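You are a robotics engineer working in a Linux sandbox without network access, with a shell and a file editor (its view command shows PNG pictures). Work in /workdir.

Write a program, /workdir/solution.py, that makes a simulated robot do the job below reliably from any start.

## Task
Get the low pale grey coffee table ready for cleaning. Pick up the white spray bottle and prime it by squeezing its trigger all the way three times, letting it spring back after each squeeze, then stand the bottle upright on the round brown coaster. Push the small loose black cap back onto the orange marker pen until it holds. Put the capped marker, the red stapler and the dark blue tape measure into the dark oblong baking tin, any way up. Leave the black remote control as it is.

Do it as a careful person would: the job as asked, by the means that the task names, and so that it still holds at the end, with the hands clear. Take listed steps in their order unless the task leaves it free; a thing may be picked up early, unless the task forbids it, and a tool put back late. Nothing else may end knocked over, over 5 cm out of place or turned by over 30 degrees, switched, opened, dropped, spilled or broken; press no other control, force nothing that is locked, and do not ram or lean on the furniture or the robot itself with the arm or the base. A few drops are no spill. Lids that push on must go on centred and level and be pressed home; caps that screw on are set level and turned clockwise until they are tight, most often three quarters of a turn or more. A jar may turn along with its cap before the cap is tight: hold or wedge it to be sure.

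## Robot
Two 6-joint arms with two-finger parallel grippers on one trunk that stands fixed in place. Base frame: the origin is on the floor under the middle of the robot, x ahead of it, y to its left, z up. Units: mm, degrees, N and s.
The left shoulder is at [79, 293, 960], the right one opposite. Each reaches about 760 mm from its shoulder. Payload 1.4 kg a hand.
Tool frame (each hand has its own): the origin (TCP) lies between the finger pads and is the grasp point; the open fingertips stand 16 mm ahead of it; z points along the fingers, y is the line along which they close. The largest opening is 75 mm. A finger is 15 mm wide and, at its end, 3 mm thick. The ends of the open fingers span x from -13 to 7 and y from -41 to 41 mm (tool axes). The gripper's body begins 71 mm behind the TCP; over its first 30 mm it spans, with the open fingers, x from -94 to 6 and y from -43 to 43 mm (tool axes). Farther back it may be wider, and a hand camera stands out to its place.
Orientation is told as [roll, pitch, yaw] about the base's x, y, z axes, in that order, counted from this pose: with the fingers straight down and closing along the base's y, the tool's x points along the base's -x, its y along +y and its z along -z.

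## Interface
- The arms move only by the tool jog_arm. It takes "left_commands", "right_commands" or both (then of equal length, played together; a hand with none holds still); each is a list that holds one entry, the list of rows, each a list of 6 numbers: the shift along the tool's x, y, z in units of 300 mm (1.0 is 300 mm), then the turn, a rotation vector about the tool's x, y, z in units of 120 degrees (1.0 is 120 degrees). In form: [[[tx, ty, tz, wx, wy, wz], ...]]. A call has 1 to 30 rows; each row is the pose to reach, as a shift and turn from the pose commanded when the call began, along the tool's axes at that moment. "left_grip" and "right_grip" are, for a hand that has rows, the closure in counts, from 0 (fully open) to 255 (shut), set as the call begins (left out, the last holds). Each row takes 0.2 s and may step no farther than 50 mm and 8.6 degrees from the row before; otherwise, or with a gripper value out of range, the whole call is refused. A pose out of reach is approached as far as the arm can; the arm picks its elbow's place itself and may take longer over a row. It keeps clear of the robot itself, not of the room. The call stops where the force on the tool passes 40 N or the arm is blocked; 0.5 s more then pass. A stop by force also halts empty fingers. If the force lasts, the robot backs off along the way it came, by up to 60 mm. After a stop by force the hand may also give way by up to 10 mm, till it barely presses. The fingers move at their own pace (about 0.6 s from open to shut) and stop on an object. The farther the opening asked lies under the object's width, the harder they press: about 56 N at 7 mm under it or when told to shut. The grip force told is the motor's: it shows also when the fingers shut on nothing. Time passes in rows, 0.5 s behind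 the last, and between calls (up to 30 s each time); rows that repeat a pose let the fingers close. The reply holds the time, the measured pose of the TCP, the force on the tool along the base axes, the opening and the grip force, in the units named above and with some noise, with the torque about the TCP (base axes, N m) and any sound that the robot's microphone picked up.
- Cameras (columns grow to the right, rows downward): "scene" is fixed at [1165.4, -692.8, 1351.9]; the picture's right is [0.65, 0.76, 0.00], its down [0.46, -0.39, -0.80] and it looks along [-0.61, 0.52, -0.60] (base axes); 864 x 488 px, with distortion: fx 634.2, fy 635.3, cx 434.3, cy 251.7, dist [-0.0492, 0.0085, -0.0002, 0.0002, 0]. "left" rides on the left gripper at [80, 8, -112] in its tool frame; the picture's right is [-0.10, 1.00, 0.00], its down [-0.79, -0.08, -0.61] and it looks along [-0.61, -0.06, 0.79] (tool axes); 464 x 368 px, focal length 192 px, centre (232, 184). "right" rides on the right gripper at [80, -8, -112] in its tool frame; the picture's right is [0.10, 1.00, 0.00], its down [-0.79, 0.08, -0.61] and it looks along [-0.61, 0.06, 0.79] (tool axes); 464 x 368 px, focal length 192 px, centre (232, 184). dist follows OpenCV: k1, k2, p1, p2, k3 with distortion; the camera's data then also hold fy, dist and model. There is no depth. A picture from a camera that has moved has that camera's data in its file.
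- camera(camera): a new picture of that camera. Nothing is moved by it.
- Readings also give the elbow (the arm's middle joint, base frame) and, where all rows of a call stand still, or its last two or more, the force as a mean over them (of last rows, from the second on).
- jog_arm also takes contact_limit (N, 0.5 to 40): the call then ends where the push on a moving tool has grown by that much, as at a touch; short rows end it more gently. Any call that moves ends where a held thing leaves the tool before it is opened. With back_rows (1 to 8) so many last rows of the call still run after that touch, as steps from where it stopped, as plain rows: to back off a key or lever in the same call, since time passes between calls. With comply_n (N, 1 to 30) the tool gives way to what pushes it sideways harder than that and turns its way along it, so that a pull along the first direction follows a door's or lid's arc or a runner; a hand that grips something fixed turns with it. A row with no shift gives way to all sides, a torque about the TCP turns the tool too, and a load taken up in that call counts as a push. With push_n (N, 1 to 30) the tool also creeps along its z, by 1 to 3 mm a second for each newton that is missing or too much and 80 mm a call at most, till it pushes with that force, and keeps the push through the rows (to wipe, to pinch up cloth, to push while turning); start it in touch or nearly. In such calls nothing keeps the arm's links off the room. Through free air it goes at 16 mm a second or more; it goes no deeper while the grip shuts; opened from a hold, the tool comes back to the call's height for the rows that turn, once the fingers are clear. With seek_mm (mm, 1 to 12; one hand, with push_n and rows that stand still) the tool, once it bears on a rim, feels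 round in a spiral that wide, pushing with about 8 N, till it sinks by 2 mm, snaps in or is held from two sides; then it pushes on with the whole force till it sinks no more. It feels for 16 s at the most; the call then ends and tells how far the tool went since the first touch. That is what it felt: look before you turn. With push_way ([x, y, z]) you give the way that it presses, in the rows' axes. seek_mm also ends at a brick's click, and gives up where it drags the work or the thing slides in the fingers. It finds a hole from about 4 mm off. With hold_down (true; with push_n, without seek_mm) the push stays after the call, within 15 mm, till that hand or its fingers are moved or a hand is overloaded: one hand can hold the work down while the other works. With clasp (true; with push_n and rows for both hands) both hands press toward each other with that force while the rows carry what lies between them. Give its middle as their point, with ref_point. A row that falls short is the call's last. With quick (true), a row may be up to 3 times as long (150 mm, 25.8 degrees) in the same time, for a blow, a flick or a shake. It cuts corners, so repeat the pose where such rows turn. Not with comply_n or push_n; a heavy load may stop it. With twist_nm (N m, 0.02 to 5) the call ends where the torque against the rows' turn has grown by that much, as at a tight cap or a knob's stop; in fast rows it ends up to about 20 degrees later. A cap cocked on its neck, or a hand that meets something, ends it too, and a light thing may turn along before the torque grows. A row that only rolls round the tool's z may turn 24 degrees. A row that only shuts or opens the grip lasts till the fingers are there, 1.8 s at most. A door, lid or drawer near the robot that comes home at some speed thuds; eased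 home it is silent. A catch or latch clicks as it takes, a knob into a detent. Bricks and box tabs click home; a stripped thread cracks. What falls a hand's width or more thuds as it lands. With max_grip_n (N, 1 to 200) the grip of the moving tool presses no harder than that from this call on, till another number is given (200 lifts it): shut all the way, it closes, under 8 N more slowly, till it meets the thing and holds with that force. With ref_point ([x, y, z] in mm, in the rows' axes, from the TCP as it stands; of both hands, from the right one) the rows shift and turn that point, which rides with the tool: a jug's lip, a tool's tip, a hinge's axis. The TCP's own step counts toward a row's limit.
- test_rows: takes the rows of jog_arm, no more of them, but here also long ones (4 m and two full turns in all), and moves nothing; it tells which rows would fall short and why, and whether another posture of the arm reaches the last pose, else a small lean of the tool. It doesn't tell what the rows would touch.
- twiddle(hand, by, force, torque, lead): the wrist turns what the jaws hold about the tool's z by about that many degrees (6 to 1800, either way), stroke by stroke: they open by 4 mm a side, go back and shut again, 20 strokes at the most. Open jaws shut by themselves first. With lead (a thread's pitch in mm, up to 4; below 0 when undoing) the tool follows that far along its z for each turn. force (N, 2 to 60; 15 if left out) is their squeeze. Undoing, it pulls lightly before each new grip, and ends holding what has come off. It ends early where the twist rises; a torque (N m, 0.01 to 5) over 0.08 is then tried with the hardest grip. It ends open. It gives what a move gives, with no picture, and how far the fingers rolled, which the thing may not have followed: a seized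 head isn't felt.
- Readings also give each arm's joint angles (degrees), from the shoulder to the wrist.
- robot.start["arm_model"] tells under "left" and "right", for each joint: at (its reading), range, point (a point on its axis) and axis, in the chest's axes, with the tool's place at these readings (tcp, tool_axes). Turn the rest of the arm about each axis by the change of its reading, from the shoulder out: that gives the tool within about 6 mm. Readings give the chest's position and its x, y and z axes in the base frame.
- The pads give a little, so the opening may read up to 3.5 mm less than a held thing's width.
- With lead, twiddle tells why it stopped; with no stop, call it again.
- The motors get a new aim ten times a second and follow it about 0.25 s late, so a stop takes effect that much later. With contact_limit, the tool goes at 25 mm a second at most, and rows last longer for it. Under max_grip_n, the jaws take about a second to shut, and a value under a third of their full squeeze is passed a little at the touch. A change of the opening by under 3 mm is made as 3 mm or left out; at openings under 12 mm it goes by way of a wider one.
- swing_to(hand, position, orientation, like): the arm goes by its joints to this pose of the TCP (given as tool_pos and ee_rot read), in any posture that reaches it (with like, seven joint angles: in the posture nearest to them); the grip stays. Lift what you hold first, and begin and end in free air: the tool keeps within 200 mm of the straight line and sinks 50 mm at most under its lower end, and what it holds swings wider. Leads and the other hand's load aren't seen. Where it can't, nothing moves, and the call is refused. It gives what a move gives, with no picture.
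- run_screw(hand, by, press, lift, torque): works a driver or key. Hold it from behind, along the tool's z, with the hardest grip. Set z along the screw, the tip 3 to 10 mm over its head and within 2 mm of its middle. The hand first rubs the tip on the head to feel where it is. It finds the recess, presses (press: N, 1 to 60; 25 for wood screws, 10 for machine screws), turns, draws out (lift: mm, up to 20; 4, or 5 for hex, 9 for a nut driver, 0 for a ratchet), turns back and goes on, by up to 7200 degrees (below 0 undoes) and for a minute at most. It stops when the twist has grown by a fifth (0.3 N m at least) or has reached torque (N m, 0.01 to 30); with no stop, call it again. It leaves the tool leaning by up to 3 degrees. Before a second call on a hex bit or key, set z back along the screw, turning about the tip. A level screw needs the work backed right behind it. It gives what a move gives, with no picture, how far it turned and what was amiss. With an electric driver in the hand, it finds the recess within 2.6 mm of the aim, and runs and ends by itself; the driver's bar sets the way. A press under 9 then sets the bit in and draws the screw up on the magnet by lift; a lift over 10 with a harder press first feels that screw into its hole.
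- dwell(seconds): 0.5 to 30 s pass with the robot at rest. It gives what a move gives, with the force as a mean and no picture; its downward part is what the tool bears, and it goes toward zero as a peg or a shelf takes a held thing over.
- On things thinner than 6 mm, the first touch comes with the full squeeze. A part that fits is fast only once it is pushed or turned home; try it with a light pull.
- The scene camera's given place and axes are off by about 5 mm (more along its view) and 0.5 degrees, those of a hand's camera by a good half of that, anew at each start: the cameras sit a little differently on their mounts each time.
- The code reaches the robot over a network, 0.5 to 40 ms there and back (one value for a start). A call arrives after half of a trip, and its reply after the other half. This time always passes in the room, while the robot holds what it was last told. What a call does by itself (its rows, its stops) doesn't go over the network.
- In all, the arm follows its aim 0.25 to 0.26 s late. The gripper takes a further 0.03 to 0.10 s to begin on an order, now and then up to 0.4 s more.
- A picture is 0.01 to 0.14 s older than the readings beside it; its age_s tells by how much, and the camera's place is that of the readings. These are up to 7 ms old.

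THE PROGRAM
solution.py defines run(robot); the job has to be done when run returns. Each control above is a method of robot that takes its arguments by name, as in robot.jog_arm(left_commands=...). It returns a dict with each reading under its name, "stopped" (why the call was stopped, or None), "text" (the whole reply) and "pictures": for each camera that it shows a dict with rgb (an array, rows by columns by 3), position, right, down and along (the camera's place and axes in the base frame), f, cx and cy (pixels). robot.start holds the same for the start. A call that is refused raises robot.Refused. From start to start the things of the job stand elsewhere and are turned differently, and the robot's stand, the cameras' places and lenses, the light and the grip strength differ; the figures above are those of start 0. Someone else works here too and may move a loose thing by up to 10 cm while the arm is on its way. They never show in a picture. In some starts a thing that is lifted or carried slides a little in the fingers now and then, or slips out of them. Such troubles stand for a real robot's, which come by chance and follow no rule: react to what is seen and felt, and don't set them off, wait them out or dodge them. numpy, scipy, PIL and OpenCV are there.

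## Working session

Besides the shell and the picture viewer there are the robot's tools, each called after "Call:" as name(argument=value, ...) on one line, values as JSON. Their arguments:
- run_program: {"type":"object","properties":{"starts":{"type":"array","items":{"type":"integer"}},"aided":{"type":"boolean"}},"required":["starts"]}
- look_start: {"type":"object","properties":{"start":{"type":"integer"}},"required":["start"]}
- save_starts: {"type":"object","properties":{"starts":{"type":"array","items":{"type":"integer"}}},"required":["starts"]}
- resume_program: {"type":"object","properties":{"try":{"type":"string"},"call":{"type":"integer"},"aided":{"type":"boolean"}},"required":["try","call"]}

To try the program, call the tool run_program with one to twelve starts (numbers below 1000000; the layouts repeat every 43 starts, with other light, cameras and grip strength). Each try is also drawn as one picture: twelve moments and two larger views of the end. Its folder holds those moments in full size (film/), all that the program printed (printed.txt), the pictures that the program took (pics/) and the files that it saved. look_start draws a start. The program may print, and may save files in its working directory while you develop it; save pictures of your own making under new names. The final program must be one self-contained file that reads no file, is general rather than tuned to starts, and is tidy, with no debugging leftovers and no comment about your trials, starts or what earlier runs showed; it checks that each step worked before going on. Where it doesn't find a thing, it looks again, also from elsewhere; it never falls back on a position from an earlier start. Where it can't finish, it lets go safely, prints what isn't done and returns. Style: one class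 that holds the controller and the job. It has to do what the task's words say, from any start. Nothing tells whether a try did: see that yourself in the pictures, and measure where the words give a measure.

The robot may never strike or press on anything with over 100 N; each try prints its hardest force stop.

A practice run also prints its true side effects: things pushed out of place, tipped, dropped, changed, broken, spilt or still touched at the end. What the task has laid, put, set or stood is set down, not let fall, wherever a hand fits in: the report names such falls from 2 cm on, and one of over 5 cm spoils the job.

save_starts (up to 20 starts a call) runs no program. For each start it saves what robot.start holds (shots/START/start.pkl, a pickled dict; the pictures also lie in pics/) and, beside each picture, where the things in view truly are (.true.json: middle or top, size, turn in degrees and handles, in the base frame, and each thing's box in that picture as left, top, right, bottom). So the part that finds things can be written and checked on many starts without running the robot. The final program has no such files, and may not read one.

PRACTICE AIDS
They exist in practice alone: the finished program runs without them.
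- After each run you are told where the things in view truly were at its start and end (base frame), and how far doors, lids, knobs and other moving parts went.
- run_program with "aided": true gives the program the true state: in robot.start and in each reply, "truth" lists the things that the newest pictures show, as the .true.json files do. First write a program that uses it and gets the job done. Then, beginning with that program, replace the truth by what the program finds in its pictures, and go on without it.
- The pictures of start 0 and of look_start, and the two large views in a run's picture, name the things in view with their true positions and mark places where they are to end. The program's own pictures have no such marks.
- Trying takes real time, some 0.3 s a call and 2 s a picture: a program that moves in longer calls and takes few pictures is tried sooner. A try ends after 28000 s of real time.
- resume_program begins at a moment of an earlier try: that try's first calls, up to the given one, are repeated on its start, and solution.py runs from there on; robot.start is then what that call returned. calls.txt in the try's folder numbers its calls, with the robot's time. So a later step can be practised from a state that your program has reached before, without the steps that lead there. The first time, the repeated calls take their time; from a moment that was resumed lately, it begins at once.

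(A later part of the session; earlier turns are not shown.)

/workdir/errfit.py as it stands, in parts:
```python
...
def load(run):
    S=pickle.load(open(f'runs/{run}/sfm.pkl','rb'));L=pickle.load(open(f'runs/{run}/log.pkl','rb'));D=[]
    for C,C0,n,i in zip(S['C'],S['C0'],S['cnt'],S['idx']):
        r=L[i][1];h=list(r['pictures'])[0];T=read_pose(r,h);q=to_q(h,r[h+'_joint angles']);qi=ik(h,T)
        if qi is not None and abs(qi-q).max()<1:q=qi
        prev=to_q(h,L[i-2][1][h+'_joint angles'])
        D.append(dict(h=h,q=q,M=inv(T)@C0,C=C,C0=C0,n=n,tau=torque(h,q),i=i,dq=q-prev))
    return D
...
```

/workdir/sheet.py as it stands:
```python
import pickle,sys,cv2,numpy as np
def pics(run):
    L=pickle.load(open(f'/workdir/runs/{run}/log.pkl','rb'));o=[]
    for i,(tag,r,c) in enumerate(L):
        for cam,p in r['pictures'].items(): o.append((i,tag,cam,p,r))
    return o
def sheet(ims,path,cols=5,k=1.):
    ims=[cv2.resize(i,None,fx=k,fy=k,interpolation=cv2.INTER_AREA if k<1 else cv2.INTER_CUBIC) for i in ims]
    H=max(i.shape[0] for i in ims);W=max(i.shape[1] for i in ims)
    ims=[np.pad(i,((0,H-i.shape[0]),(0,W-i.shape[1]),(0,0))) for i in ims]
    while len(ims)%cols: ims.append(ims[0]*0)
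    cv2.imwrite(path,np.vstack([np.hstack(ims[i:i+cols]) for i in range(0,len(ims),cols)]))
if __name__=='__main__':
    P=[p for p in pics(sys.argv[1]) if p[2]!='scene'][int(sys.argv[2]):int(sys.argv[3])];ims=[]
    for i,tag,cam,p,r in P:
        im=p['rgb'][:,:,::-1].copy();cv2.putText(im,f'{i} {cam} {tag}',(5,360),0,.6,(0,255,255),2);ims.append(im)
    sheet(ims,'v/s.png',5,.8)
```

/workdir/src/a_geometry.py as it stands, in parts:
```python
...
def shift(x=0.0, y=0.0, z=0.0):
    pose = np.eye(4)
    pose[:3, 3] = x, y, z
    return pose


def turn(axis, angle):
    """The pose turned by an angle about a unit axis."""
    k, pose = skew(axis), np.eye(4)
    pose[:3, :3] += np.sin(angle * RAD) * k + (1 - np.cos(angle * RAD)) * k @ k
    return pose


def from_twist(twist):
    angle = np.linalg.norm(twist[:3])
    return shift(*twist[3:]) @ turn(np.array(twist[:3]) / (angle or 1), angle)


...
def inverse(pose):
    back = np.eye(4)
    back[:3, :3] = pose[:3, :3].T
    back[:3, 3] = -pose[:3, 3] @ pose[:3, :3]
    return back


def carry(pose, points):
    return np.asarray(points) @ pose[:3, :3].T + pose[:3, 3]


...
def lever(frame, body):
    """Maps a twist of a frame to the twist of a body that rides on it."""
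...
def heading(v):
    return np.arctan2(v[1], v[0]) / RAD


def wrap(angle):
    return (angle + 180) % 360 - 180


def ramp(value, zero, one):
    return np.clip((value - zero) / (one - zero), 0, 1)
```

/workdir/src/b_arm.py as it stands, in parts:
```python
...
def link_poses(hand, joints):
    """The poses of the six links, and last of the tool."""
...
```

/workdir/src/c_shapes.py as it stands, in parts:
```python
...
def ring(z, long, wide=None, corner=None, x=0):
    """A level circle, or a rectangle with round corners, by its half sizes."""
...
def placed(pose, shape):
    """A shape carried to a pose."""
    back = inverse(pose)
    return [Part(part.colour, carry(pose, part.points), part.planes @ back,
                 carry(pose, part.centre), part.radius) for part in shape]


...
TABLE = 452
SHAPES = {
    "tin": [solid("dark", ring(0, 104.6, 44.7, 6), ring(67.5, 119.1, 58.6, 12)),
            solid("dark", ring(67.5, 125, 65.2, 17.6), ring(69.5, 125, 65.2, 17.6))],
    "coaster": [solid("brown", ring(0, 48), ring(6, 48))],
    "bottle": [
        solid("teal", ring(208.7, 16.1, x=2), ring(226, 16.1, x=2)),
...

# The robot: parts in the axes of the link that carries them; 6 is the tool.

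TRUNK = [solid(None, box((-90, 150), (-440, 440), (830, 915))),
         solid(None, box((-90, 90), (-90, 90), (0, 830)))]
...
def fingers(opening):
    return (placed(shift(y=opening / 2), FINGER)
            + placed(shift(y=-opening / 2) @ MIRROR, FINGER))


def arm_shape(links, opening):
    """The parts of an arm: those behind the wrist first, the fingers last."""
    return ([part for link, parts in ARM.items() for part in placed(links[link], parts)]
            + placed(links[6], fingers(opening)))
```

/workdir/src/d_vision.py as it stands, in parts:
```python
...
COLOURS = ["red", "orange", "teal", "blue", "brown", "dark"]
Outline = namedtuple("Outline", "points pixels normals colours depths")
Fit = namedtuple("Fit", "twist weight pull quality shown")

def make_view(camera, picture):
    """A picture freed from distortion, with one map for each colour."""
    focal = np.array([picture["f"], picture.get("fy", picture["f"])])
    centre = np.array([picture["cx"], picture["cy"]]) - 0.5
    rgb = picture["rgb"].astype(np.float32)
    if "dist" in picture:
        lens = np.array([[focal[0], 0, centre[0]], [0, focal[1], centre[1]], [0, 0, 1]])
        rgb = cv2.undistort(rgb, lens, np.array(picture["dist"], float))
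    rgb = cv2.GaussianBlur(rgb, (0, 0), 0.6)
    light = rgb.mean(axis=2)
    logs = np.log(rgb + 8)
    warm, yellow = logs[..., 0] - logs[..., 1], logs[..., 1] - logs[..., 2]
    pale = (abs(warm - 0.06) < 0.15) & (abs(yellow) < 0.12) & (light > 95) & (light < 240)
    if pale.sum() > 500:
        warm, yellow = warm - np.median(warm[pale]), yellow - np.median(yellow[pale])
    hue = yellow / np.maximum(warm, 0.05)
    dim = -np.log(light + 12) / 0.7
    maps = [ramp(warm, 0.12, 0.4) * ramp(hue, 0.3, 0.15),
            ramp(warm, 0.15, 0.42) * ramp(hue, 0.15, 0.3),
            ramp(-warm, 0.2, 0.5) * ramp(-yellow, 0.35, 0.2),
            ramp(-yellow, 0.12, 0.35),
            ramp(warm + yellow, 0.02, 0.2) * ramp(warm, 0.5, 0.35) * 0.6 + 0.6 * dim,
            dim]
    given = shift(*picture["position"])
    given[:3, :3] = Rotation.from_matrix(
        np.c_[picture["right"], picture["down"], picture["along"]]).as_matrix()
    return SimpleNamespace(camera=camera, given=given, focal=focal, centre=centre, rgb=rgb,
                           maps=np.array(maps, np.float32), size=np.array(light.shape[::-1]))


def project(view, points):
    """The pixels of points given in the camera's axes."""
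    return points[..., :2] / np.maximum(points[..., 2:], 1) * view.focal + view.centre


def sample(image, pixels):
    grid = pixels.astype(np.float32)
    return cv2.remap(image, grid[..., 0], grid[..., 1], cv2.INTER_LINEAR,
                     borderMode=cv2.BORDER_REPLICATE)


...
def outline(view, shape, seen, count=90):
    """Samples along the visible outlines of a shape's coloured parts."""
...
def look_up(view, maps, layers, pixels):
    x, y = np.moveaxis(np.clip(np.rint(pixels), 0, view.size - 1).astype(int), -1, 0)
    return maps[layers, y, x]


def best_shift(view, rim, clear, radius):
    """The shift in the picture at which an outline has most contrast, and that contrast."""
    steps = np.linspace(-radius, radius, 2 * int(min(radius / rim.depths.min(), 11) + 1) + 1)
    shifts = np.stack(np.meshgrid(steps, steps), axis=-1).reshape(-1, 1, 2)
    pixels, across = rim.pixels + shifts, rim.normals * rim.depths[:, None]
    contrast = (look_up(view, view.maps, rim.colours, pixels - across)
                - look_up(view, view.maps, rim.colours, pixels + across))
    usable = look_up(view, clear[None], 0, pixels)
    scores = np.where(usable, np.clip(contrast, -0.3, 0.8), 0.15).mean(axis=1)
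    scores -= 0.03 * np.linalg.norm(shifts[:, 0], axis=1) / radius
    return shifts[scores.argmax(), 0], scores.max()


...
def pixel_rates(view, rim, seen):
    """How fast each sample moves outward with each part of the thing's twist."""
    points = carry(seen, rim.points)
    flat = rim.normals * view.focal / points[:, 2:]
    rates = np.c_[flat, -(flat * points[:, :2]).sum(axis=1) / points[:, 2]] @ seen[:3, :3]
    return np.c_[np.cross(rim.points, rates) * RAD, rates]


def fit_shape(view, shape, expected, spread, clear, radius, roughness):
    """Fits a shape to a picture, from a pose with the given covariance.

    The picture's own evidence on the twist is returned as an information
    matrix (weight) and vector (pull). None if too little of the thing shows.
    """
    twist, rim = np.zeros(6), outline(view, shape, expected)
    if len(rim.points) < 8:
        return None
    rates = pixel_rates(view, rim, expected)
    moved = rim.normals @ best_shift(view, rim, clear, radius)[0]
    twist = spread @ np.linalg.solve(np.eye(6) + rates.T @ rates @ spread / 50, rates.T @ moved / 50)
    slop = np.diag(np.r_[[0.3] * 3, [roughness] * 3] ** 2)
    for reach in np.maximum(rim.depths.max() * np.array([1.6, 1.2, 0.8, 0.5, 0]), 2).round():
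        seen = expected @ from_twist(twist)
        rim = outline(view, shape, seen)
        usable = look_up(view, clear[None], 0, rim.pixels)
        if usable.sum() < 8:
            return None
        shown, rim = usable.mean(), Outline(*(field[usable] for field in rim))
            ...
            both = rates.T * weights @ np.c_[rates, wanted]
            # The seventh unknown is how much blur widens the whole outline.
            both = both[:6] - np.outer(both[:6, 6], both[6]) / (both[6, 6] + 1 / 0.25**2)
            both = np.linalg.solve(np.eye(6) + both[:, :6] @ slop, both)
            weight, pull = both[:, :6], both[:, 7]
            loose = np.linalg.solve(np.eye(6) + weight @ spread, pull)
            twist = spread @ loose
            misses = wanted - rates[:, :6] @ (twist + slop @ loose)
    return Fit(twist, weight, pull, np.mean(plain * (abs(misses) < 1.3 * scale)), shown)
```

```bash
cd /workdir && python - <<'E'
import re
s=open('src/d_vision.py').read()
s=s.replace('Fit = namedtuple("Fit", "twist weight pull quality shown")','Fit = namedtuple("Fit", "twist weight pull quality shown surprise")')
s=s.replace('''    given = shift(*picture["position"])
''','''    plain = ramp(np.hypot(warm, yellow), 0.2, 0.1) * ramp(light, 60, 90)
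    given = shift(*picture["position"])
''')
s=s.replace('''    return SimpleNamespace(camera=camera, given=given, focal=focal, centre=centre, rgb=rgb,
                           maps=np.array(maps, np.float32), size=np.array(light.shape[::-1]))
''','''    return SimpleNamespace(camera=camera, given=given, focal=focal, centre=centre, rgb=rgb,
                           maps=np.array(maps, np.float32), pale=plain,
                           size=np.array(light.shape[::-1]))
''')
s=s.replace('''def fit_shape(view, shape, expected, spread, clear, radius, roughness):''','''def fit_shape(view, shape, expected, spread, clear, roughness):''')
s=s.replace('''    matrix (weight) and vector (pull). None if too little of the thing shows.
    """
    twist, rim = np.zeros(6), outline(view, shape, expected)
    if len(rim.points) < 8:
        return None
    rates = pixel_rates(view, rim, expected)
    moved = rim.normals @ best_shift(view, rim, clear, radius)[0]
''','''    matrix (weight) and vector (pull). None if too little of the thing shows,
    or if it is too small for how roughly its place is known.
    """
    rim = outline(view, shape, expected)
    if len(rim.points) < 12:
        return None
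    rates = pixel_rates(view, rim, expected)
    radius = 2 + 2.5 * np.sqrt((rates @ spread * rates).sum(axis=1).max())
    if radius > 14 * rim.depths.max():
        return None
    moved = rim.normals @ best_shift(view, rim, clear, radius)[0]
''')
s=s.replace('''    return Fit(twist, weight, pull, np.mean(plain * (abs(misses) < 1.3 * scale)), shown)
''','''    quality = np.mean(plain * (abs(misses) < 1.3 * scale))
    return Fit(twist, weight, pull, quality, shown, loose @ twist)
''')
s=s.replace("min(radius / rim.depths.min(), 11)","min(radius / rim.depths.min(), 13)")
s=s.rstrip('\n')+'''


def clear_of(view, covers):
    """The pixels outside the parts (in the camera's axes), each widened by its margin."""
    hidden = np.ones(view.size[::-1], np.uint8)
    hidden[3:-3, 3:-3] = 0
    for part, margin in covers:
        if part.points[:, 2].max() > 20:
            pixels = project(view, np.maximum(part.points, [-np.inf, -np.inf, 15]))
            hull = cv2.convexHull(np.rint(pixels).astype(np.int32))
            width = 2 * (1.5 + margin * view.focal[0] / max(part.centre[2], 100))
            cv2.fillConvexPoly(hidden, hull, 1)
            cv2.polylines(hidden, [hull], True, 1, int(width))
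    return hidden == 0


def blobs(view, eye, part, clear, near, within):
    """The likeliest places (x, y) of a part, by blobs of its colour at its height."""
    cell = 4
    grid = np.stack(np.meshgrid(np.arange(140, 880, cell), np.arange(-720, 720, cell),
                                [part.centre[2]]), axis=-1)[:, :, 0]
    seen = carry(inverse(eye), grid)
    pixels = np.clip(project(view, seen), -10, 2000)
    usable = sample(clear.astype(np.float32), pixels) * (seen[..., 2] > 40).astype(np.float32)
    colour = sample(view.maps[COLOURS.index(part.colour)], pixels) * usable
    size = 0.3 * np.ptp(part.points, axis=0).prod() ** (1 / 3) / cell + 0.7
    inner, outer = (cv2.GaussianBlur(colour, (0, 0), sigma)
                    / (cv2.GaussianBlur(usable, (0, 0), sigma) + 1e-3) for sigma in (size, 2.5 * size))
    pale = cv2.GaussianBlur(sample(view.pale, pixels), (0, 0), 4 * size)
    score = (inner - outer) * usable * (np.linalg.norm(grid[..., :2] - near, axis=2) < within)
    if part.centre[2] < TABLE + 100:
        score *= ramp(pale, 0.1, 0.45)
    peaks = np.argwhere((score == maximum_filter(score, int(4 * size))) & (score > 0.04))
    return [grid[i, j, :2] for i, j in sorted(peaks, key=lambda at: -score[tuple(at)])[:4]]


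def on_table(pose, slide, spin):
    """The covariance of a thing that may slide and spin on the table."""
    rates = lever(shift(*pose[:3, 3]), pose)
    return rates * np.array([0.2, 0.2, spin, slide, slide, 0.3]) ** 2 @ rates.T


def search(view, eye, name, rests, clear, near, within):
    """The pose at which a thing, lying in one of the given ways, fits a picture best."""
    shape, back, guesses = SHAPES[name], inverse(eye), []
    for rest in rests:
        main = placed(rest, [shape[MAIN_PART.get(name, 0)]])[0]
        stands_round = name in ("cap", "coaster") and abs(rest[2, 2]) > 0.9
        for place in blobs(view, eye, main, clear, near, within):
            for yaw in range(0, 1 if stands_round else 360, 15):
                pose = shift(*place) @ turn(Z, yaw) @ shift(*-main.centre[:2]) @ rest
                rim = outline(view, shape, back @ pose, 40)
                if len(rim.points) >= 12:
                    rates = pixel_rates(view, rim, back @ pose)
                    radius = 2 + 0.3 * np.ptp(rim.pixels, axis=0).max() / (1 + (name == "bottle"))
                    moved, contrast = best_shift(view, rim, clear, radius, 5)
                    spread = on_table(pose, 100, 0.1)
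                    twist = spread @ np.linalg.solve(np.eye(6) + rates.T @ rates @ spread,
                                                     rates.T @ rim.normals @ moved)
                    guesses.append((contrast, pose @ from_twist(twist)))
    best, found = 0.62, None
    for contrast, pose in sorted(guesses, key=lambda guess: -guess[0])[:8]:
        spread = on_table(pose, 6, 8) + np.diag([1, 1, 1, 4, 4, 4])
        fit = fit_shape(view, shape, back @ pose, spread, clear, ROUGHNESS.get(name, 0.3))
        if fit and contrast > 0.28 and fit.shown > 0.5:
            score = fit.quality * (0.7 + 0.3 * fit.shown)
            if score > best:
                best, found = score, settled(name, pose @ from_twist(fit.twist))
    return found


'''
s=s.replace('''def best_shift(view, rim, clear, radius):''','''def best_shift(view, rim, clear, radius, most=13):''').replace("min(radius / rim.depths.min(), 13)","min(radius / rim.depths.min(), most)")
open('src/d_vision.py','w').write(s)
s=open('src/c_shapes.py').read()
s=s.replace('''
# The robot: parts''','''MAIN_PART = {"stapler": 1}
ROUGHNESS = {"tin": 1.2, "tape": 1.0, "stapler": 0.8, "remote": 0.7, "bottle": 0.4}

# The ways a thing can rest on the table, the usual one first.

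UPRIGHT = shift(z=TABLE)
RESTS = {name: [UPRIGHT] for name in SHAPES}
RESTS["pen"] = [shift(z=TABLE + 6.8) @ turn(Y, 90)]
RESTS["cap"] = [shift(z=TABLE + 15.5), shift(z=TABLE + 7) @ turn(Y, 90)]
for _name, _half in (("bottle", 29), ("stapler", 18), ("tape", 16)):
    RESTS[_name] += [shift(z=TABLE + _half) @ turn(X, angle) for angle in (90, -90)]


def settled(name, pose):
    """The resting pose nearest to a pose."""
    if name in ("pen", "cap"):
        pose = pose @ turn(Z, heading(-pose[2, :2]))
    rest = max(RESTS[name], key=lambda rest: rest[2, :3] @ pose[2, :3])
    spin = pose[:3, :3] @ rest[:3, :3].T
    yaw = heading([spin[0, 0] + spin[1, 1], spin[1, 0] - spin[0, 1]])
    return shift(*pose[:2, 3]) @ turn(Z, yaw) @ rest


# The robot: parts''')
open('src/c_shapes.py','w').write(s)
E
cat > src/e_belief.py <<'E'
CHEST = shift(z=960)
SLACK = 0.25
DOUBTS = {"trunk": [0.5, 1.2, 2.2, 10, 10, 6], ("scene", "mount"): [0.5, 0.5, 0.5, 5, 5, 9]}
for _hand in SIDE:
    DOUBTS[_hand, "offset"] = [2.5] * 6
    DOUBTS[_hand, "slack"] = [SLACK] * 6
    DOUBTS[_hand, "mount"] = [0.25, 0.25, 0.25, 3, 3, 5]


def tool_reading(reply, hand):
    pose = shift(*reply[hand + "_tool_pos"])
    pose[:3, :3] = Rotation.from_euler("xyz", reply[hand + "_ee_rot"], degrees=True).as_matrix()
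    return pose @ FINGERS_DOWN


def joint_reading(reply, hand):
    angles, sign = reply[hand + "_joint angles"], -SIDE[hand]
    return np.array([sign * angles[0], angles[1], angles[3], angles[4],
                     sign * (angles[5] - 90), sign * angles[6]])


class Job:
    """The controller of the two arms, and the job that it does with them."""

    def __init__(self, robot):
        self.robot = robot
        self.reply = robot.start
        self.slot = {key: slice(6 * i, 6 * i + 6) for i, key in enumerate([*DOUBTS, *SHAPES])}
        self.prior = np.diag(np.r_[np.ravel(list(DOUBTS.values())), np.zeros(6 * len(SHAPES))] ** 2)
        self.error, self.spread = np.zeros(len(self.prior)), self.prior.copy()
        self.things = {}
        self.mounts = {}
        for camera, picture in robot.start["pictures"].items():
            carrier = tool_reading(robot.start, camera) if camera in SIDE else np.eye(4)
            self.mounts[camera] = inverse(carrier) @ make_view(camera, picture).given
        self.arms = {hand: SimpleNamespace(
            command=tool_reading(robot.start, hand), adrift=True, way=np.zeros(6),
            sag=np.zeros(6), held=None) for hand in SIDE}

    # Where everything is. One Kalman filter holds the errors of the robot's
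    # readings and the places of the things, on the table or in a hand.

    def joints(self, hand):
        return joint_reading(self.reply, hand)

    def opening(self, hand):
        return self.reply[hand + "_width"]

    def trunk(self):
        return CHEST @ from_twist(self.error[self.slot["trunk"]]) @ inverse(CHEST)

    def bias(self, hand):
        return self.error[self.slot[hand, "offset"]] + self.error[self.slot[hand, "slack"]]

    def links(self, hand, joints=None):
        """Where the links and the tool truly are at given joint readings."""
        joints = self.joints(hand) if joints is None else joints
        return self.trunk() @ np.array(link_poses(hand, joints + self.bias(hand)))

    def tool(self, hand):
        """The true pose of a hand; for anything else, the frame of the room."""
        return self.links(hand)[6] if hand in SIDE else np.eye(4)

    def eye(self, camera):
        twist = self.error[self.slot[camera, "mount"]]
        return self.tool(camera) @ self.mounts[camera] @ from_twist(twist)

    def pose(self, name):
        return self.tool(self.things[name].holder) @ self.things[name].pose

    def rates(self, hand, body):
        """How a body that rides on a hand moves with each unknown."""
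        rates = np.zeros((6, len(self.error)))
        if hand in SIDE:
            joints = np.array([lever(link, body)[:, axis]
                               for link, (_, axis) in zip(self.links(hand), LINKS)]).T
            rates[:, self.slot[hand, "offset"]] = rates[:, self.slot[hand, "slack"]] = joints
            rates[:, self.slot["trunk"]] = lever(CHEST, body)
        return rates

    def note(self, reply):
        """Takes in new readings. The farther an arm went, the less its old slack tells."""
        for hand in SIDE:
            went = abs(joint_reading(reply, hand) - self.joints(hand)).sum()
            keep, slot = np.exp(-went / 80) * (1 - 0.08 * ramp(went, 0.3, 2)), self.slot[hand, "slack"]
            self.error[slot] *= keep
            self.spread[slot] *= keep
            self.spread[:, slot] *= keep
            self.spread[slot, slot] += (1 - keep**2) * SLACK**2 * np.eye(6)
        self.reply = reply

    def register(self, name, pose, spread, holder=None):
        """Starts afresh with a thing's pose, in the room or in a hand."""
        slot = self.slot[name]
        self.spread[slot] = self.spread[:, slot] = 0
        self.spread[slot, slot] = spread
        handled = holder is not None or (name in self.things and self.things[name].handled)
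        self.things[name] = SimpleNamespace(pose=pose, holder=holder, sightings=0, handled=handled)

    def correct(self, rates, weight, pull):
        gain = self.spread @ rates.T @ np.linalg.inv(
            np.eye(len(pull)) + weight @ rates @ self.spread @ rates.T)
        self.error += gain @ pull
        self.spread -= gain @ weight @ rates @ self.spread
        self.spread = (self.spread + self.spread.T) / 2
        for name, thing in self.things.items():
            thing.pose = thing.pose @ from_twist(self.error[self.slot[name]])
            self.error[self.slot[name]] = 0

    def clear_view(self, view, name):
        """The pixels where nothing else that is known gets in the way of a thing."""
        back, covers = inverse(self.eye(view.camera)), []
        for hand in SIDE:
            parts = arm_shape(back @ self.links(hand), self.opening(hand))
            if hand != view.camera:
                covers += [(part, 10) for part in parts[:-6]] + [(part, 3) for part in parts[-6:]]
            else:
                covers += [(part, 0.7) for part in [parts[4], *parts[-6:]]]
        covers += [(part, 20) for part in placed(back, TRUNK)]
        depth = (back @ self.pose(name))[2, 3] if name in self.things else np.inf
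        by_colour = SHAPES[name][MAIN_PART.get(name, 0)].colour not in ("dark", "brown")
        for other in self.things.keys() - {name}:
            for part in placed(back @ self.pose(other), SHAPES[other]):
                if part.centre[2] < depth or not (by_colour or other == "pen"):
                    covers.append((part, 1.5))
        clear = clear_of(view, covers)
        if view.camera in SIDE:
            clear[290:] = False
        return clear

    def match(self, view, name):
        """Fits a known thing to a picture: True if it is there, False if it is
        plainly not, None if the picture doesn't tell."""
        thing, pose, eye = self.things[name], self.pose(name), self.eye(view.camera)
        rates = self.rates(thing.holder, pose) - self.rates(view.camera, pose)
        rates[:, self.slot[name]] += np.eye(6)
        rates[:, self.slot[view.camera, "mount"]] -= lever(eye, pose)
        fit = fit_shape(view, SHAPES[name], inverse(eye) @ pose, rates @ self.spread @ rates.T,
                        self.clear_view(view, name), ROUGHNESS.get(name, 0.3))
        LOG('match', view.camera, name, fit and (round(fit.quality,2), round(fit.shown,2), round(fit.surprise,1)))  #DEV
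        if not fit or fit.shown < 0.3:
            return None
        if fit.quality > 0.8 - 0.25 * fit.shown and fit.surprise < 20:
            self.correct(rates, fit.weight, fit.pull)
            thing.sightings += 1
            return True
        return False if fit.shown > 0.6 and (fit.quality < 0.45 or fit.surprise > 20) else None

    def match_fingers(self, view):
        """Learns from a hand's own fingers how its camera sits."""
        eye, tool = self.eye(view.camera), self.tool(view.camera)
        rates = np.zeros((6, len(self.error)))
        rates[:, self.slot[view.camera, "mount"]] = -lever(eye, tool)
        fit = fit_shape(view, fingers(self.opening(view.camera)), inverse(eye) @ tool,
                        rates @ self.spread @ rates.T, clear_of(view, []), 0.5)
        LOG('match', view.camera, 'fingers', fit and (round(fit.quality,2), round(fit.shown,2), round(fit.surprise,1)))  #DEV
        if fit and fit.quality > 0.85 and fit.surprise < 20:
            self.correct(rates, fit.weight, fit.pull)

    def seek(self, view, name, within):
        """Searches a picture for a thing on the table, round where it last was."""
        known = self.things.get(name)
        rests = RESTS[name] if known and known.handled else RESTS[name][:1]
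        near, within = (self.pose(name)[:2, 3], within) if known else (0, np.inf)
        pose = search(view, self.eye(view.camera), name, rests, self.clear_view(view, name),
                      near, within)
        LOG('seek', view.camera, name, None if pose is None else (pose[:3,3].round(), round(heading(pose[:2,0]+pose[:2,2]))))  #DEV
        if pose is not None:
            self.register(name, pose, on_table(pose, 12, 6))
            self.match(view, name)
        return pose is not None

    def study(self, view):
        """Updates every thing in a picture and returns the names of those seen."""
        verdicts = dict.fromkeys(self.things)
        for _ in range(2):
            for name in SHAPES:
                if name in verdicts and not verdicts[name]:
                    verdicts[name] = self.match(view, name)
            if not any(verdicts.values()):
                break
        for name, verdict in verdicts.items():
            if verdict is False and not self.things[name].holder:
                self.things[name].sightings = 0
                verdicts[name] = self.seek(view, name, 180)
        return {name for name, verdict in verdicts.items() if verdict}

E
cat > dev.py <<'E'
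import sys,pickle,json,os,glob,time
VERBOSE=[0]
def LOG(*a):
    if VERBOSE[0]: print(*a)
for f in sorted(glob.glob('/workdir/src/*.py')): exec(compile(open(f).read(),f,'exec'))
np.set_printoptions(precision=2,suppress=True,linewidth=170,legacy='1.25')
exec(open('/workdir/devtools.py').read())
E
cat > devtools.py <<'E'
NAMES={'bottle':'spray bottle','coaster':'coaster','pen':'marker pen','cap':'marker cap','tin':'loaf tin','stapler':'stapler','tape':'tape measure','remote':'remote control'}
def truth(s):
    T={}
    for c in ['left','right','scene']:
        for t in json.load(open(f'/workdir/shots/{s}/pics/000_{c}.true.json'))['things']: T[t['name']]=t
    return T
def true_pose(n,t):
    c=t['centre']
    if n=='pen': return shift(*c)@turn(Z,t['yaw'])@turn(X,90)
    if n=='cap': return shift(*c[:2],467.5)
    return shift(c[0],c[1],452)@turn(Z,t['yaw'])
def true_poses(s):
    T=truth(s);return {n:true_pose(n,T[m]) for n,m in NAMES.items() if m in T}
def draw(im,view,shape,seen,k=1,col=(0,255,0),off=(0,0)):
    for p in shape:
        c=carry(seen,p.points)
        if c[:,2].min()>5:
            h=cv2.convexHull(((project(view,c)-off+.5)*k-.5).astype(np.float32));cv2.polylines(im,[np.rint(np.clip(h,-9999,9999)*16).astype(np.int32)],True,col,1,cv2.LINE_AA,4)
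def perr(n,A,B):
    d=np.linalg.norm(A[:2,3]-B[:2,3]);k=2 if n=='pen' else 0;a=wrap(heading(A[:2,k])-heading(B[:2,k]))
    if n in('tin','remote'): a=(a+90)%180-90
    if n in('cap','coaster'): a=0
    return d,a
E
cat > t_scene.py <<'E'
from dev import *
from sheet import sheet
ims=[];ORDER=['bottle','stapler','pen','coaster','tin','remote','tape','cap']
for s in map(int,sys.argv[1:]) if len(sys.argv)>1 else range(30):
    d=pickle.load(open(f'shots/{s}/start.pkl','rb'));j=Job(SimpleNamespace(start=d));v=make_view('scene',d['pictures']['scene']);T=true_poses(s);t0=time.time();o=[]
    for n in ORDER:
        j.seek(v,n,0)
        if n in j.things and n in T: e=perr(n,j.pose(n),T[n]);o.append('%s %3d %4d%s'%(n[:3],*e,'!' if e[0]>35 or abs(e[1])>20 else ' '))
        else: o.append(n[:3]+(' found    ' if n in j.things else ' --       '))
    print('%2d'%s,' '.join(o),'%.1f'%(time.time()-t0))
    im=v.rgb[:,:,::-1].astype(np.uint8).copy();im[~j.clear_view(v,'cap')]//=2;ims.append(im)
    for n in j.things: draw(im,v,SHAPES[n],inverse(j.eye('scene'))@j.pose(n))
sheet(ims[:6],'v/s.png',2)
E
python t_scene.py
```

```text
 0 bot  11    0  sta   5    0  pen  14  178! coa   9    0  tin --        rem --        tap  10  179! cap --        0.8
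 1 bot  11    0  sta  11    0  pen --        coa --        tin --        rem --        tap  14 -176! cap --        0.8
 2 bot  17    1  sta  15    0  pen  16   -2  coa --        tin --        rem 379   26! tap  25  120! cap  15    0  0.9
 3 bot --        sta   6    0  pen   5   -2  coa   6    0  tin   6    0  rem --        tap 528   72! cap   7    0  0.6
 4 bot  21    2  sta   5    0  pen   7   -3  coa --        tin --        rem   5    0  tap 200 -126! cap --        0.8
 5 bot   4    0  sta   6    0  pen   5   -1  coa   5    0  tin --        rem found     tap --        cap --        0.8
 6 bot   0    0  sta  12    1  pen --        coa   4    0  tin --        rem --        tap   4    1  cap --        0.8
 7 bot   6    0  sta   6    0  pen --        coa   7    0  tin --        rem --        tap   6    0  cap --        0.8
 8 bot   1    0  sta   1    0  pen   0   -3  coa --        tin --        rem 372   31! tap   2    1  cap --        0.9
 9 bot  11    2  sta   2    1  pen   6   -1  coa --        tin --        rem --        tap --        cap   6    0  0.9
10 bot   5    1  sta   3    0  pen   2   -1  coa --        tin --        rem --        tap --        cap   1    0  0.9
11 bot   2    0  sta   5    0  pen --        coa --        tin --        rem   4    0  tap   2  178! cap --        0.9
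12 bot  10   -1  sta   8    0  pen  10   -3  coa   9    0  tin --        rem --        tap  12    1  cap --        0.9
13 bot   2    0  sta   5    0  pen   5   -2  coa --        tin  12    0  rem 607  -59! tap   6    0  cap   4    0  0.9
14 bot   6    0  sta   5    0  pen   7   -2  coa --        tin   6   -1  rem --        tap --        cap   4    0  0.9
15 bot  13    0  sta  13    0  pen  12   -2  coa --        tin --        rem --        tap  16 -179! cap --        0.8
16 bot   3    0  sta   1    0  pen   2   -1  coa   1    0  tin   1    0  rem --        tap   1    0  cap --        0.9
17 bot  10    0  sta   7    0  pen   9   -2  coa   8    0  tin --        rem found     tap --        cap --        0.8
18 bot   4    0  sta   6    0  pen --        coa   7    0  tin --        rem --        tap --        cap 310    0! 0.9
19 bot   3    0  sta   4    0  pen   3   -1  coa   3    0  tin --        rem --        tap --        cap --        0.8
20 bot  19    0  sta --        pen --        coa --        tin --        rem found     tap --        cap --        0.8
21 bot --        sta  16    0  pen   9  178! coa --        tin --        rem --        tap  28 -178! cap  17    0  0.8
22 bot   7   -1  sta   5    0  pen   8   -2  coa --        tin --        rem found     tap --        cap   6    0  0.8
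23 bot   6    0  sta   5    0  pen  14  178! coa   3    0  tin --        rem   2    0  tap --        cap   3    0  0.8
24 bot --        sta   8    0  pen   7   -1  coa   6    0  tin --        rem   1    0  tap  11 -178! cap   7    0  0.7
25 bot   6    0  sta   3    0  pen   7   -1  coa --        tin --        rem --        tap --        cap   5    0  0.8
26 bot   0    0  sta   0    0  pen   0   -1  coa   1    0  tin 784   -4! rem --        tap   4   11  cap --        0.8
27 bot --        sta  18    0  pen  15   -1  coa --        tin --        rem found     tap  14    0  cap --        0.8
28 bot   4    0  sta   5    0  pen --        coa --        tin --        rem --        tap   7    0  cap --        0.8
29 bot  12    1  sta   9    0  pen  13   -2  coa --        tin --        rem --        tap  11    0  cap   9    0  0.8
```

View /workdir/v/s.png

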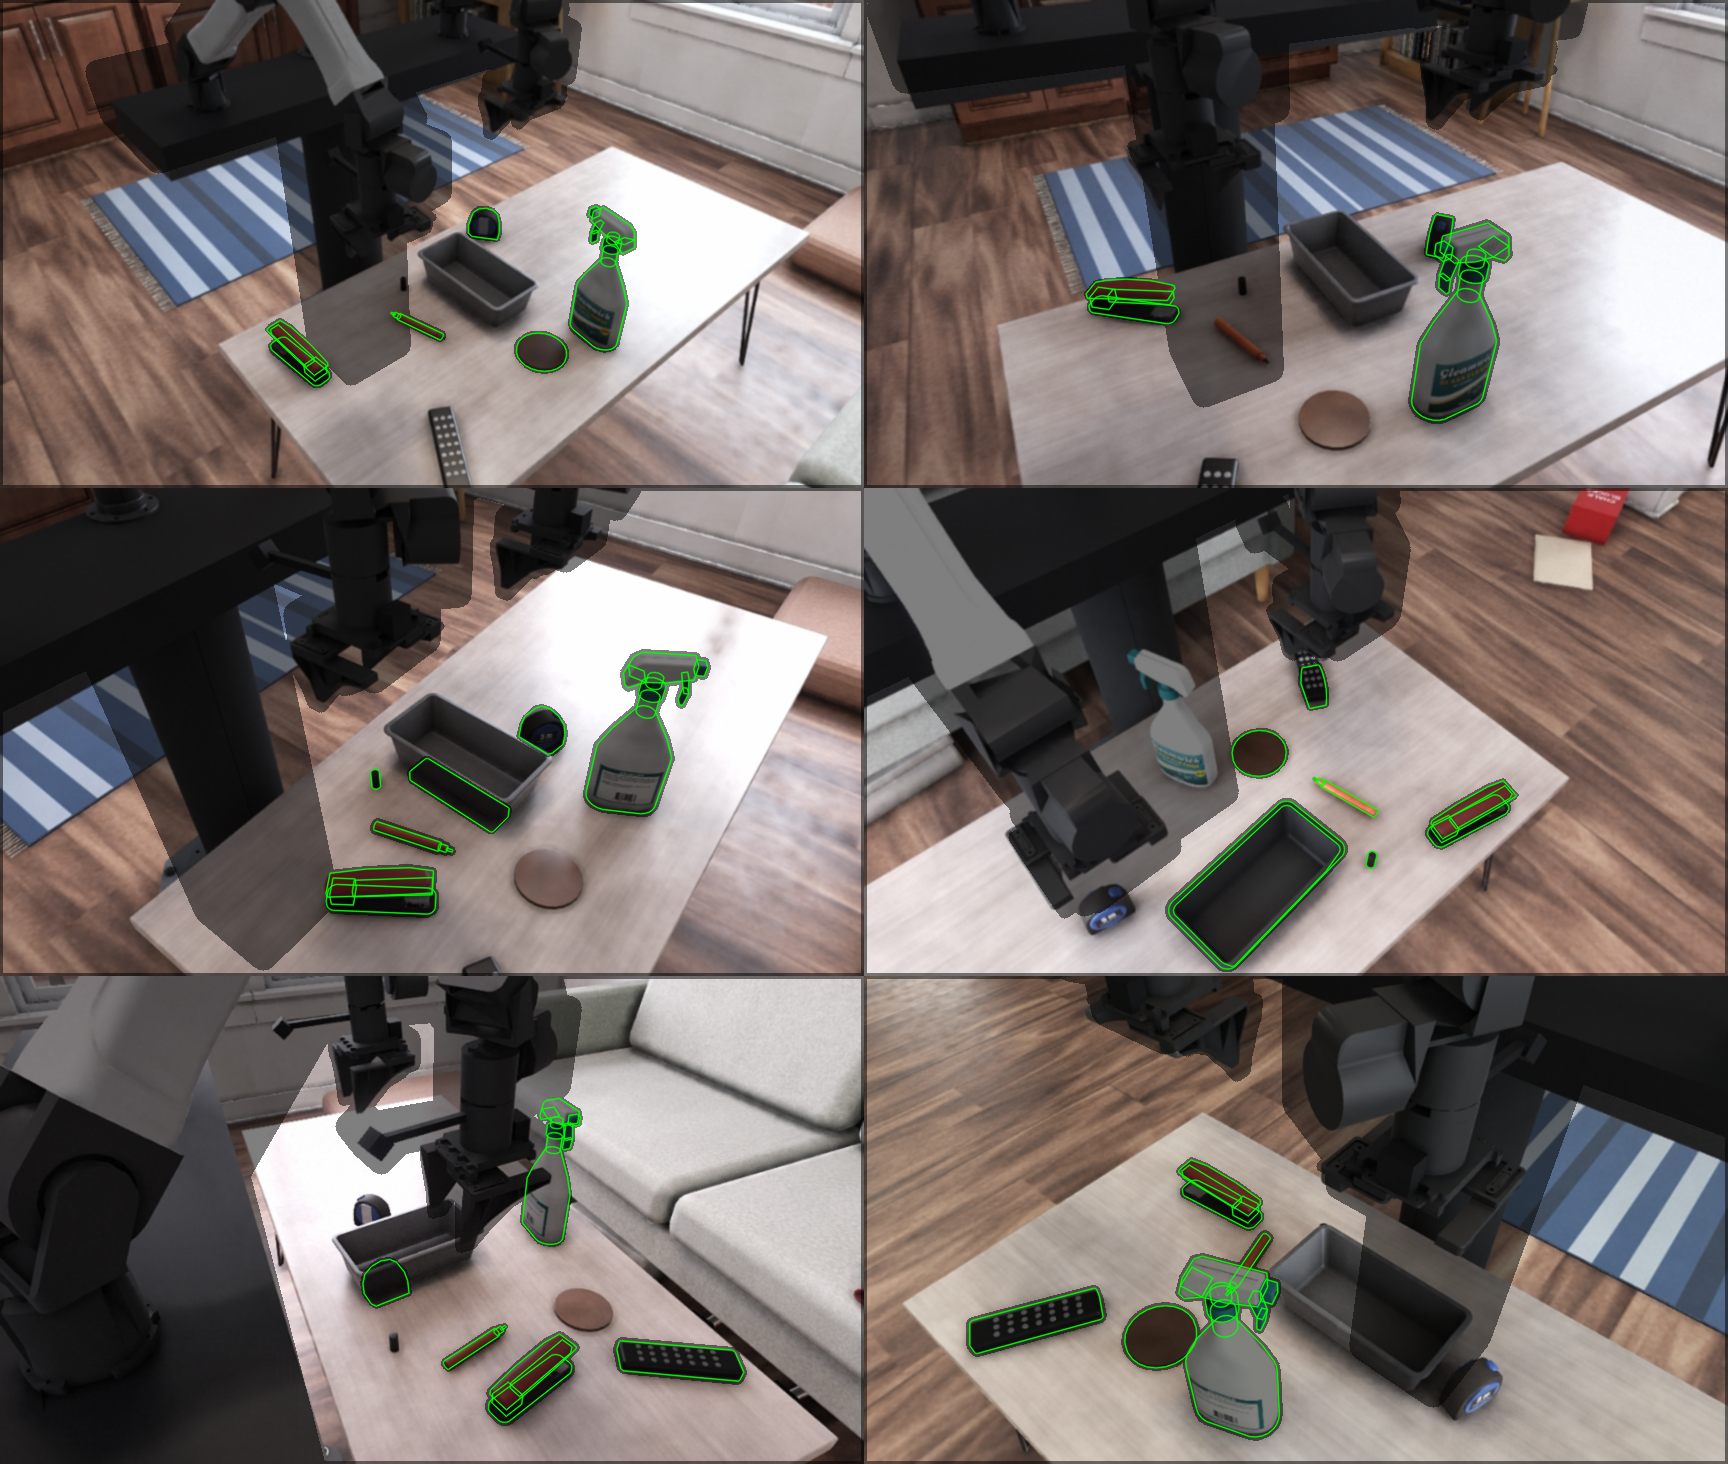

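```bash
cd /workdir && python - <<'E'
s=open('src/e_belief.py').read()
s=s.replace("        covers += [(part, 20) for part in placed(back, TRUNK)]\n","        covers.append((placed(back, TRUNK)[0], 10))\n")
open('src/e_belief.py','w').write(s)
E
cat > t_dbg.py <<'E'
from dev import *
n=sys.argv[1]
for s in map(int,sys.argv[2:]):
    d=pickle.load(open(f'shots/{s}/start.pkl','rb'));j=Job(SimpleNamespace(start=d));v=make_view('scene',d['pictures']['scene']);T=true_poses(s)
    for m in ['bottle','stapler','pen']:
        if m!=n: j.seek(v,m,0)
    eye=j.eye('scene');clear=j.clear_view(v,n);main=placed(RESTS[n][0],[SHAPES[n][MAIN_PART.get(n,0)]])[0]
    B=blobs(v,eye,main,clear,0,np.inf);ex=inverse(eye)@T[n];rim=outline(v,SHAPES[n],ex,40)
    f=fit_shape(v,SHAPES[n],ex,on_table(T[n],10,3)+np.diag([1,1,1,4,4,4]),clear,ROUGHNESS.get(n,.3))
    u=project(v,carry(ex,SHAPES[n][MAIN_PART.get(n,0)].centre)).astype(int)
    print(s,[int(np.linalg.norm(b-T[n][:2,3])) for b in B],'contrast %.2f'%best_shift(v,rim,clear,12)[1],f and (round(f.quality,2),round(f.shown,2)),v.rgb[min(u[1],487),u[0]],v.rgb[min(u[1],487),u[0]-60])
E
python t_dbg.py tin 0 1 2 4 5 6 7 8 9 10 11 12; python t_dbg.py coaster 1 2 4 8 9 10 11 13 14 15 20 21 22
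```

```text
0 [327, 740, 81, 490] contrast 0.78 (0.7, 1.0) [55.56 53.25 52.31] [152.66 137.21 128.66]
1 [301, 82, 644, 445] contrast 0.73 (0.59, 1.0) [43.99 41.41 40.19] [74.9  66.01 63.18]
2 [358, 685, 96, 550] contrast 0.74 (0.58, 1.0) [55.87 52.98 52.62] [40.24 36.11 36.22]
4 [138, 57, 59, 690] contrast 0.65 (0.5, 0.81) [55.28 50.05 52.16] [29.11 27.06 27.79]
5 [66, 423, 254, 493] contrast 0.59 (0.62, 0.91) [64.91 62.48 59.74] [65.54 61.49 58.87]
6 [370, 71, 468, 667] contrast 0.69 (0.68, 1.0) [39.97 40.17 42.54] [137.73 120.24 114.65]
7 [339, 75, 192, 547] contrast 0.69 (0.63, 1.0) [66.47 62.66 66.64] [33.81 30.7  32.09]
8 [278, 70, 216, 666] contrast 0.70 (0.56, 1.0) [48.97 46.69 46.31] [38.   35.13 35.08]
9 [70, 489, 523, 587] contrast 0.72 (0.59, 0.98) [35.9  36.69 41.71] [68.25 72.69 80.27]
10 [82, 417, 615, 706] contrast 0.77 (0.72, 1.0) [47.83 48.18 51.18] [249.24 250.64 254.65]
11 [139, 207, 69, 181] contrast 0.61 (0.69, 0.87) [48.72 44.75 42.09] [68.35 59.1  54.11]
12 [182, 244, 104, 375] contrast 0.70 (0.7, 1.0) [54.28 52.59 52.81] [155.15 140.87 135.11]
1 [504, 488, 450, 325] contrast 0.78 (0.92, 1.0) [110.13  86.08  76.15] [174.59 162.82 160.7 ]
2 [467, 336, 514, 640] contrast 0.68 (0.84, 1.0) [117.48  93.56  87.4 ] [166.02 148.51 142.87]
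4 [181, 190, 340, 224] contrast 0.78 (0.97, 1.0) [113.83  85.32  74.91] [195.13 176.59 173.57]
8 [391, 519, 515, 706] contrast 0.74 (1.0, 1.0) [118.25  98.5   92.44] [175.27 162.01 156.57]
9 [460, 405, 342, 133] contrast 0.76 (1.0, 1.0) [116.23  90.94  85.32] [201.39 190.79 191.65]
10 [525, 777, 565, 192] contrast 0.53 (0.64, 1.0) [166.34 153.87 155.83] [185.47 173.91 169.23]
11 [219, 381, 24, 381] contrast 0.79 (0.97, 1.0) [93.9  66.55 54.02] [156.65 141.35 134.52]
13 [465, 17, 515, 403] contrast 0.54 (1.0, 0.58) [89.74 60.84 46.92] [143.52 129.74 126.93]
14 [393, 130, 219, 317] contrast 0.76 (1.0, 1.0) [107.71  81.39  70.13] [175.09 161.06 152.23]
15 [410, 447, 454, 127] contrast 0.78 (1.0, 1.0) [149.57 125.57 107.44] [189.82 174.87 161.51]
20 [672, 148, 547, 163] contrast 0.55 (1.0, 0.64) [80.75 57.89 49.02] [242.65 232.31 230.34]
21 [497, 431, 569, 662] contrast 0.77 (1.0, 1.0) [103.45  81.16  73.12] [202.79 198.32 199.21]
22 [434, 482, 362, 384] contrast 0.77 (1.0, 1.0) [98.1  76.41 68.88] [167.86 150.94 148.89]
```

```bash
cd /workdir && python - <<'E'
s=open('src/d_vision.py').read()
a=s.index('def blobs(');b=s.index('def on_table(')
s=s[:a]+'''def blobs(view, eye, part, clear, near, within):
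    """The likeliest places (x, y) of a part: blobs of its colour and size, at its height."""
    cell = 4
    grid = np.stack(np.meshgrid(np.arange(60, 960, cell), np.arange(-780, 780, cell),
                                [part.centre[2]]), axis=-1)[:, :, 0]
    seen = carry(inverse(eye), grid)
    pixels = np.clip(project(view, seen), -10, 2000)
    usable = sample(clear.astype(np.float32), pixels) * (seen[..., 2] > 40).astype(np.float32)
    colour = sample(view.maps[COLOURS.index(part.colour)], pixels)
    pale = sample(view.pale, pixels)
    colour = np.minimum(colour, np.sum(colour * pale * usable) / (np.sum(pale * usable) + 1) + 0.9)
    size = 0.25 * np.sqrt(np.ptp(part.points[:, :2], axis=0).prod()) / cell
    inner = (cv2.GaussianBlur(colour * usable, (0, 0), size)
             + 0.2 * colour.min() * 0) / (cv2.GaussianBlur(usable, (0, 0), size) + 1e-4)
    inner[(usable < 0.5) | (np.linalg.norm(grid[..., :2] - near, axis=2) > within)] = -np.inf
    peaks = np.argwhere((inner == maximum_filter(inner, int(3 * size) + 2)) & (inner > -np.inf))
    round_it = np.rint(peaks[:, None] + ring(0, 1.15 * part.radius / cell + 2)[:, :2]).astype(int)
    round_it = tuple(np.moveaxis(np.clip(round_it, 0, np.array(inner.shape) - 1), -1, 0))
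    share = usable[round_it] / (usable[round_it].sum(axis=1, keepdims=True) + 4)
    scores = (np.clip(inner[tuple(peaks.T)][:, None] - colour[round_it], -0.5, 1) * share).sum(axis=1)
    if part.centre[2] < TABLE + 100:
        scores *= ramp((pale[round_it] * share).sum(axis=1), 0.15, 0.6)
    return [grid[(*peaks[i],)][:2] for i in np.argsort(-scores)[:3] if scores[i] > 0.04]


'''.replace('''(cv2.GaussianBlur(colour * usable, (0, 0), size)
             + 0.2 * colour.min() * 0) / (cv2.GaussianBlur(usable, (0, 0), size) + 1e-4)''','''(cv2.GaussianBlur(colour * usable, (0, 0), size)
             / np.maximum(cv2.GaussianBlur(usable, (0, 0), size), 1e-4))''')+s[b:]
a=s.index('    best, found = 0.62, None')
s=s[:a]+'''    found = [(0, None)]
    for _, pose in sorted(guesses, key=lambda guess: -guess[0])[:8]:
        spread = on_table(pose, 6, 8) + np.diag([1, 1, 1, 4, 4, 4])
        fit = fit_shape(view, shape, back @ pose, spread, clear, ROUGHNESS.get(name, 0.3))
        if fit and fit.shown > 0.5:
            pose = pose @ from_twist(fit.twist)
            rim = outline(view, shape, back @ pose)
            contrast = best_shift(view, rim, clear, 0.3)[1]
            inside = rim.pixels.mean(axis=0) + np.multiply.outer(
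                np.arange(0, 1, 0.1), rim.pixels - rim.pixels.mean(axis=0))
            if name != "tape" or (look_up(view, view.maps, COLOURS.index("blue"), inside) > 0.4).mean() > 0.015:
                found.append((0.5 * fit.quality + 0.65 * contrast, settled(name, pose)))
    return max(found, key=lambda entry: entry[0])


'''
s=s.replace('"""The pose at which a thing, lying in one of the given ways, fits a picture best."""','"""How well (0 to 1) and where a thing that rests in one of the given ways fits a picture."""')
open('src/d_vision.py','w').write(s)
s=open('src/e_belief.py').read()
s=s.replace("        pose = search(view","        score, pose = search(view").replace("LOG('seek', view.camera, name, None","LOG('seek', view.camera, name, round(score,2), None").replace('''        if pose is not None:
            self.register(name, pose, on_table(pose, 12, 6))
            self.match(view, name)
        return pose is not None''','''        self.score = score  #DEV
        if score > 0.65:
            self.register(name, pose, on_table(pose, 12, 6))
            self.match(view, name)
        return score > 0.65''')
open('src/e_belief.py','w').write(s)
s=open('t_scene.py').read()
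s=s.replace("o.append('%s %3d %4d%s'%(n[:3],*e,","o.append('%s %2d %3d %4d%s'%(n[:3],j.score*100,*e,").replace("(' found    ' if n in j.things else ' --       ')","' %2d'%(j.score*100)+(' found    ' if n in j.things else ' --       ')")
open('t_scene.py','w').write(s)
E
python t_scene.py
```

```text
 0 bot 88  11    0  sta 99   5    0  pen 96   7   -1  coa 91   9    0  tin 77   2    0  rem 51 --        tap  0 --        cap 69 690    0! 0.8
 1 bot 95  10    0  sta 91   8    0  pen 82   8   -1  coa 94   8    0  tin 64 --        rem 59 --        tap 82  16    3  cap 55 --        0.8
 2 bot 88  18    1  sta 90  16    0  pen 93  17   -2  coa 85  16    0  tin 63 --        rem 51 --        tap 82  28  120! cap 42 --        0.8
 3 bot 97   5   -1  sta 98   5    0  pen 89   5   -2  coa 101   5    0  tin 66   5    0  rem 36 --        tap 77   7    0  cap 101   5    0  0.8
 4 bot 82  18    2  sta 93   4    0  pen 98   6   -2  coa 99   5    0  tin 62 --        rem 79   3    0  tap 63 --        cap 69 314    0! 0.8
 5 bot 93   4    0  sta 96   6    0  pen 83   5   -1  coa 95   5    0  tin 59 --        rem 82 found     tap 76  11 -162! cap 51 --        0.8
 6 bot 98   0    0  sta 96  10    1  pen 87   5   -1  coa 95   4    0  tin 67  21   -6  rem 52 --        tap  0 --        cap 46 --        0.8
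 7 bot 90   6    0  sta 95   7    0  pen 88   6   -1  coa 98   7    0  tin 65   9    0  rem 41 --        tap 96   7    0  cap 60 --        0.8
 8 bot 88   1    0  sta 97   2    0  pen 86   1   -2  coa 98   1    0  tin 71   7    0  rem 42 --        tap 101   2    1  cap 58 --        0.8
 9 bot 75  11    2  sta 91   2    1  pen 81   5   -1  coa 100   6    0  tin 80  13    1  rem 67 found     tap 74   7    2  cap 46 --        0.8
10 bot 76   5    1  sta 89   3    0  pen 87   2   -1  coa 57 --        tin 72  34   -2  rem 74 829   29! tap 68   4  176! cap 93   1    0  0.8
11 bot 95   3   -1  sta 91   5    0  pen 91   3   -2  coa 99   4    0  tin 32 --        rem 72   7    0  tap 101   3  178! cap 46 --        0.8
12 bot 97  10   -1  sta 95  10    0  pen 90  11   -3  coa 99  10    0  tin 59 --        rem 38 --        tap 101  13    1  cap 101  11    0  0.8
13 bot 101   2    0  sta 93   5    0  pen 100   5   -2  coa 83   4    0  tin 66  24    0  rem 50 --        tap 92   6    0  cap 101   4    0  0.8
14 bot 87   6    0  sta 95   4    0  pen 88   7   -1  coa 100   6    0  tin 84   6   -1  rem 94 found     tap  0 --        cap 30 --        0.8
15 bot 99  13    0  sta 95  13    0  pen 98  14   -2  coa 101  12    0  tin 51 --        rem 48 --        tap 92  16 -179! cap 101  13    0  0.7
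16 bot 94   3    0  sta 94   1    0  pen 100   2   -1  coa 101   1    0  tin 75  11   -2  rem 65   4    0  tap 84   0    0  cap 30 --        0.7
17 bot 89  10    0  sta 92   8    0  pen 99   9   -2  coa 100   8    0  tin 61 --        rem 81 found     tap  0 --        cap 18 --        0.7
18 bot 86   4    0  sta 93   6    0  pen 83   5   -1  coa 94   6    0  tin 49 --        rem 59 --        tap  0 --        cap 54 --        0.7
19 bot 99   3    0  sta 94   4    0  pen 100   3   -1  coa 98   4    0  tin 49 --        rem 70 found     tap  0 --        cap 38 --        0.7
20 bot 99  19    0  sta 29 --        pen 52 --        coa 85  19    0  tin 57 --        rem 84 found     tap  0 --        cap 31 --        0.7
21 bot 46 --        sta 94  16    0  pen 85  14   -1  coa 101  16    0  tin 65  23   -2  rem 85  16    0  tap 86  25    2  cap  0 --        0.7
22 bot 83   7   -1  sta 93   5    0  pen 90   8   -2  coa 100   5    0  tin 64 --        rem 81 found     tap 72   3  -25! cap 75 301    0! 0.7
23 bot 100   6    0  sta 93   5    0  pen 98  13  178! coa 57 --        tin 85   4    0  rem 49 --        tap 76   5    0  cap 100   3    0  0.8
24 bot 98   5    0  sta 99   6    0  pen 101   6   -1  coa 102   5    0  tin 55 --        rem 46 --        tap 95  10 -178! cap 101   6    0  0.7
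25 bot 89   6    0  sta 99   3    0  pen 91   7   -1  coa 78   2    0  tin 68 798  -15! rem 67   7    0  tap 46 --        cap 68 626    0! 0.8
26 bot 98   0    0  sta 92   0    0  pen 90   0   -1  coa 87   1    0  tin 57 --        rem 35 --        tap  0 --        cap 52 --        0.7
27 bot 95  10    0  sta 98  12    0  pen 102  11   -1  coa 102   9    0  tin 50 --        rem 85 found     tap 94  11    0  cap  0 --        0.7
28 bot 99   4    0  sta 97   5    0  pen 82   5   -1  coa 82   4    0  tin 58 --        rem 52 --        tap  0 --        cap 58 --        0.7
29 bot 85  11    1  sta 89   9    0  pen 83  12   -2  coa 68  10    0  tin 69  29   -2  rem 65 found     tap 84  10    0  cap 50 --        0.7
```

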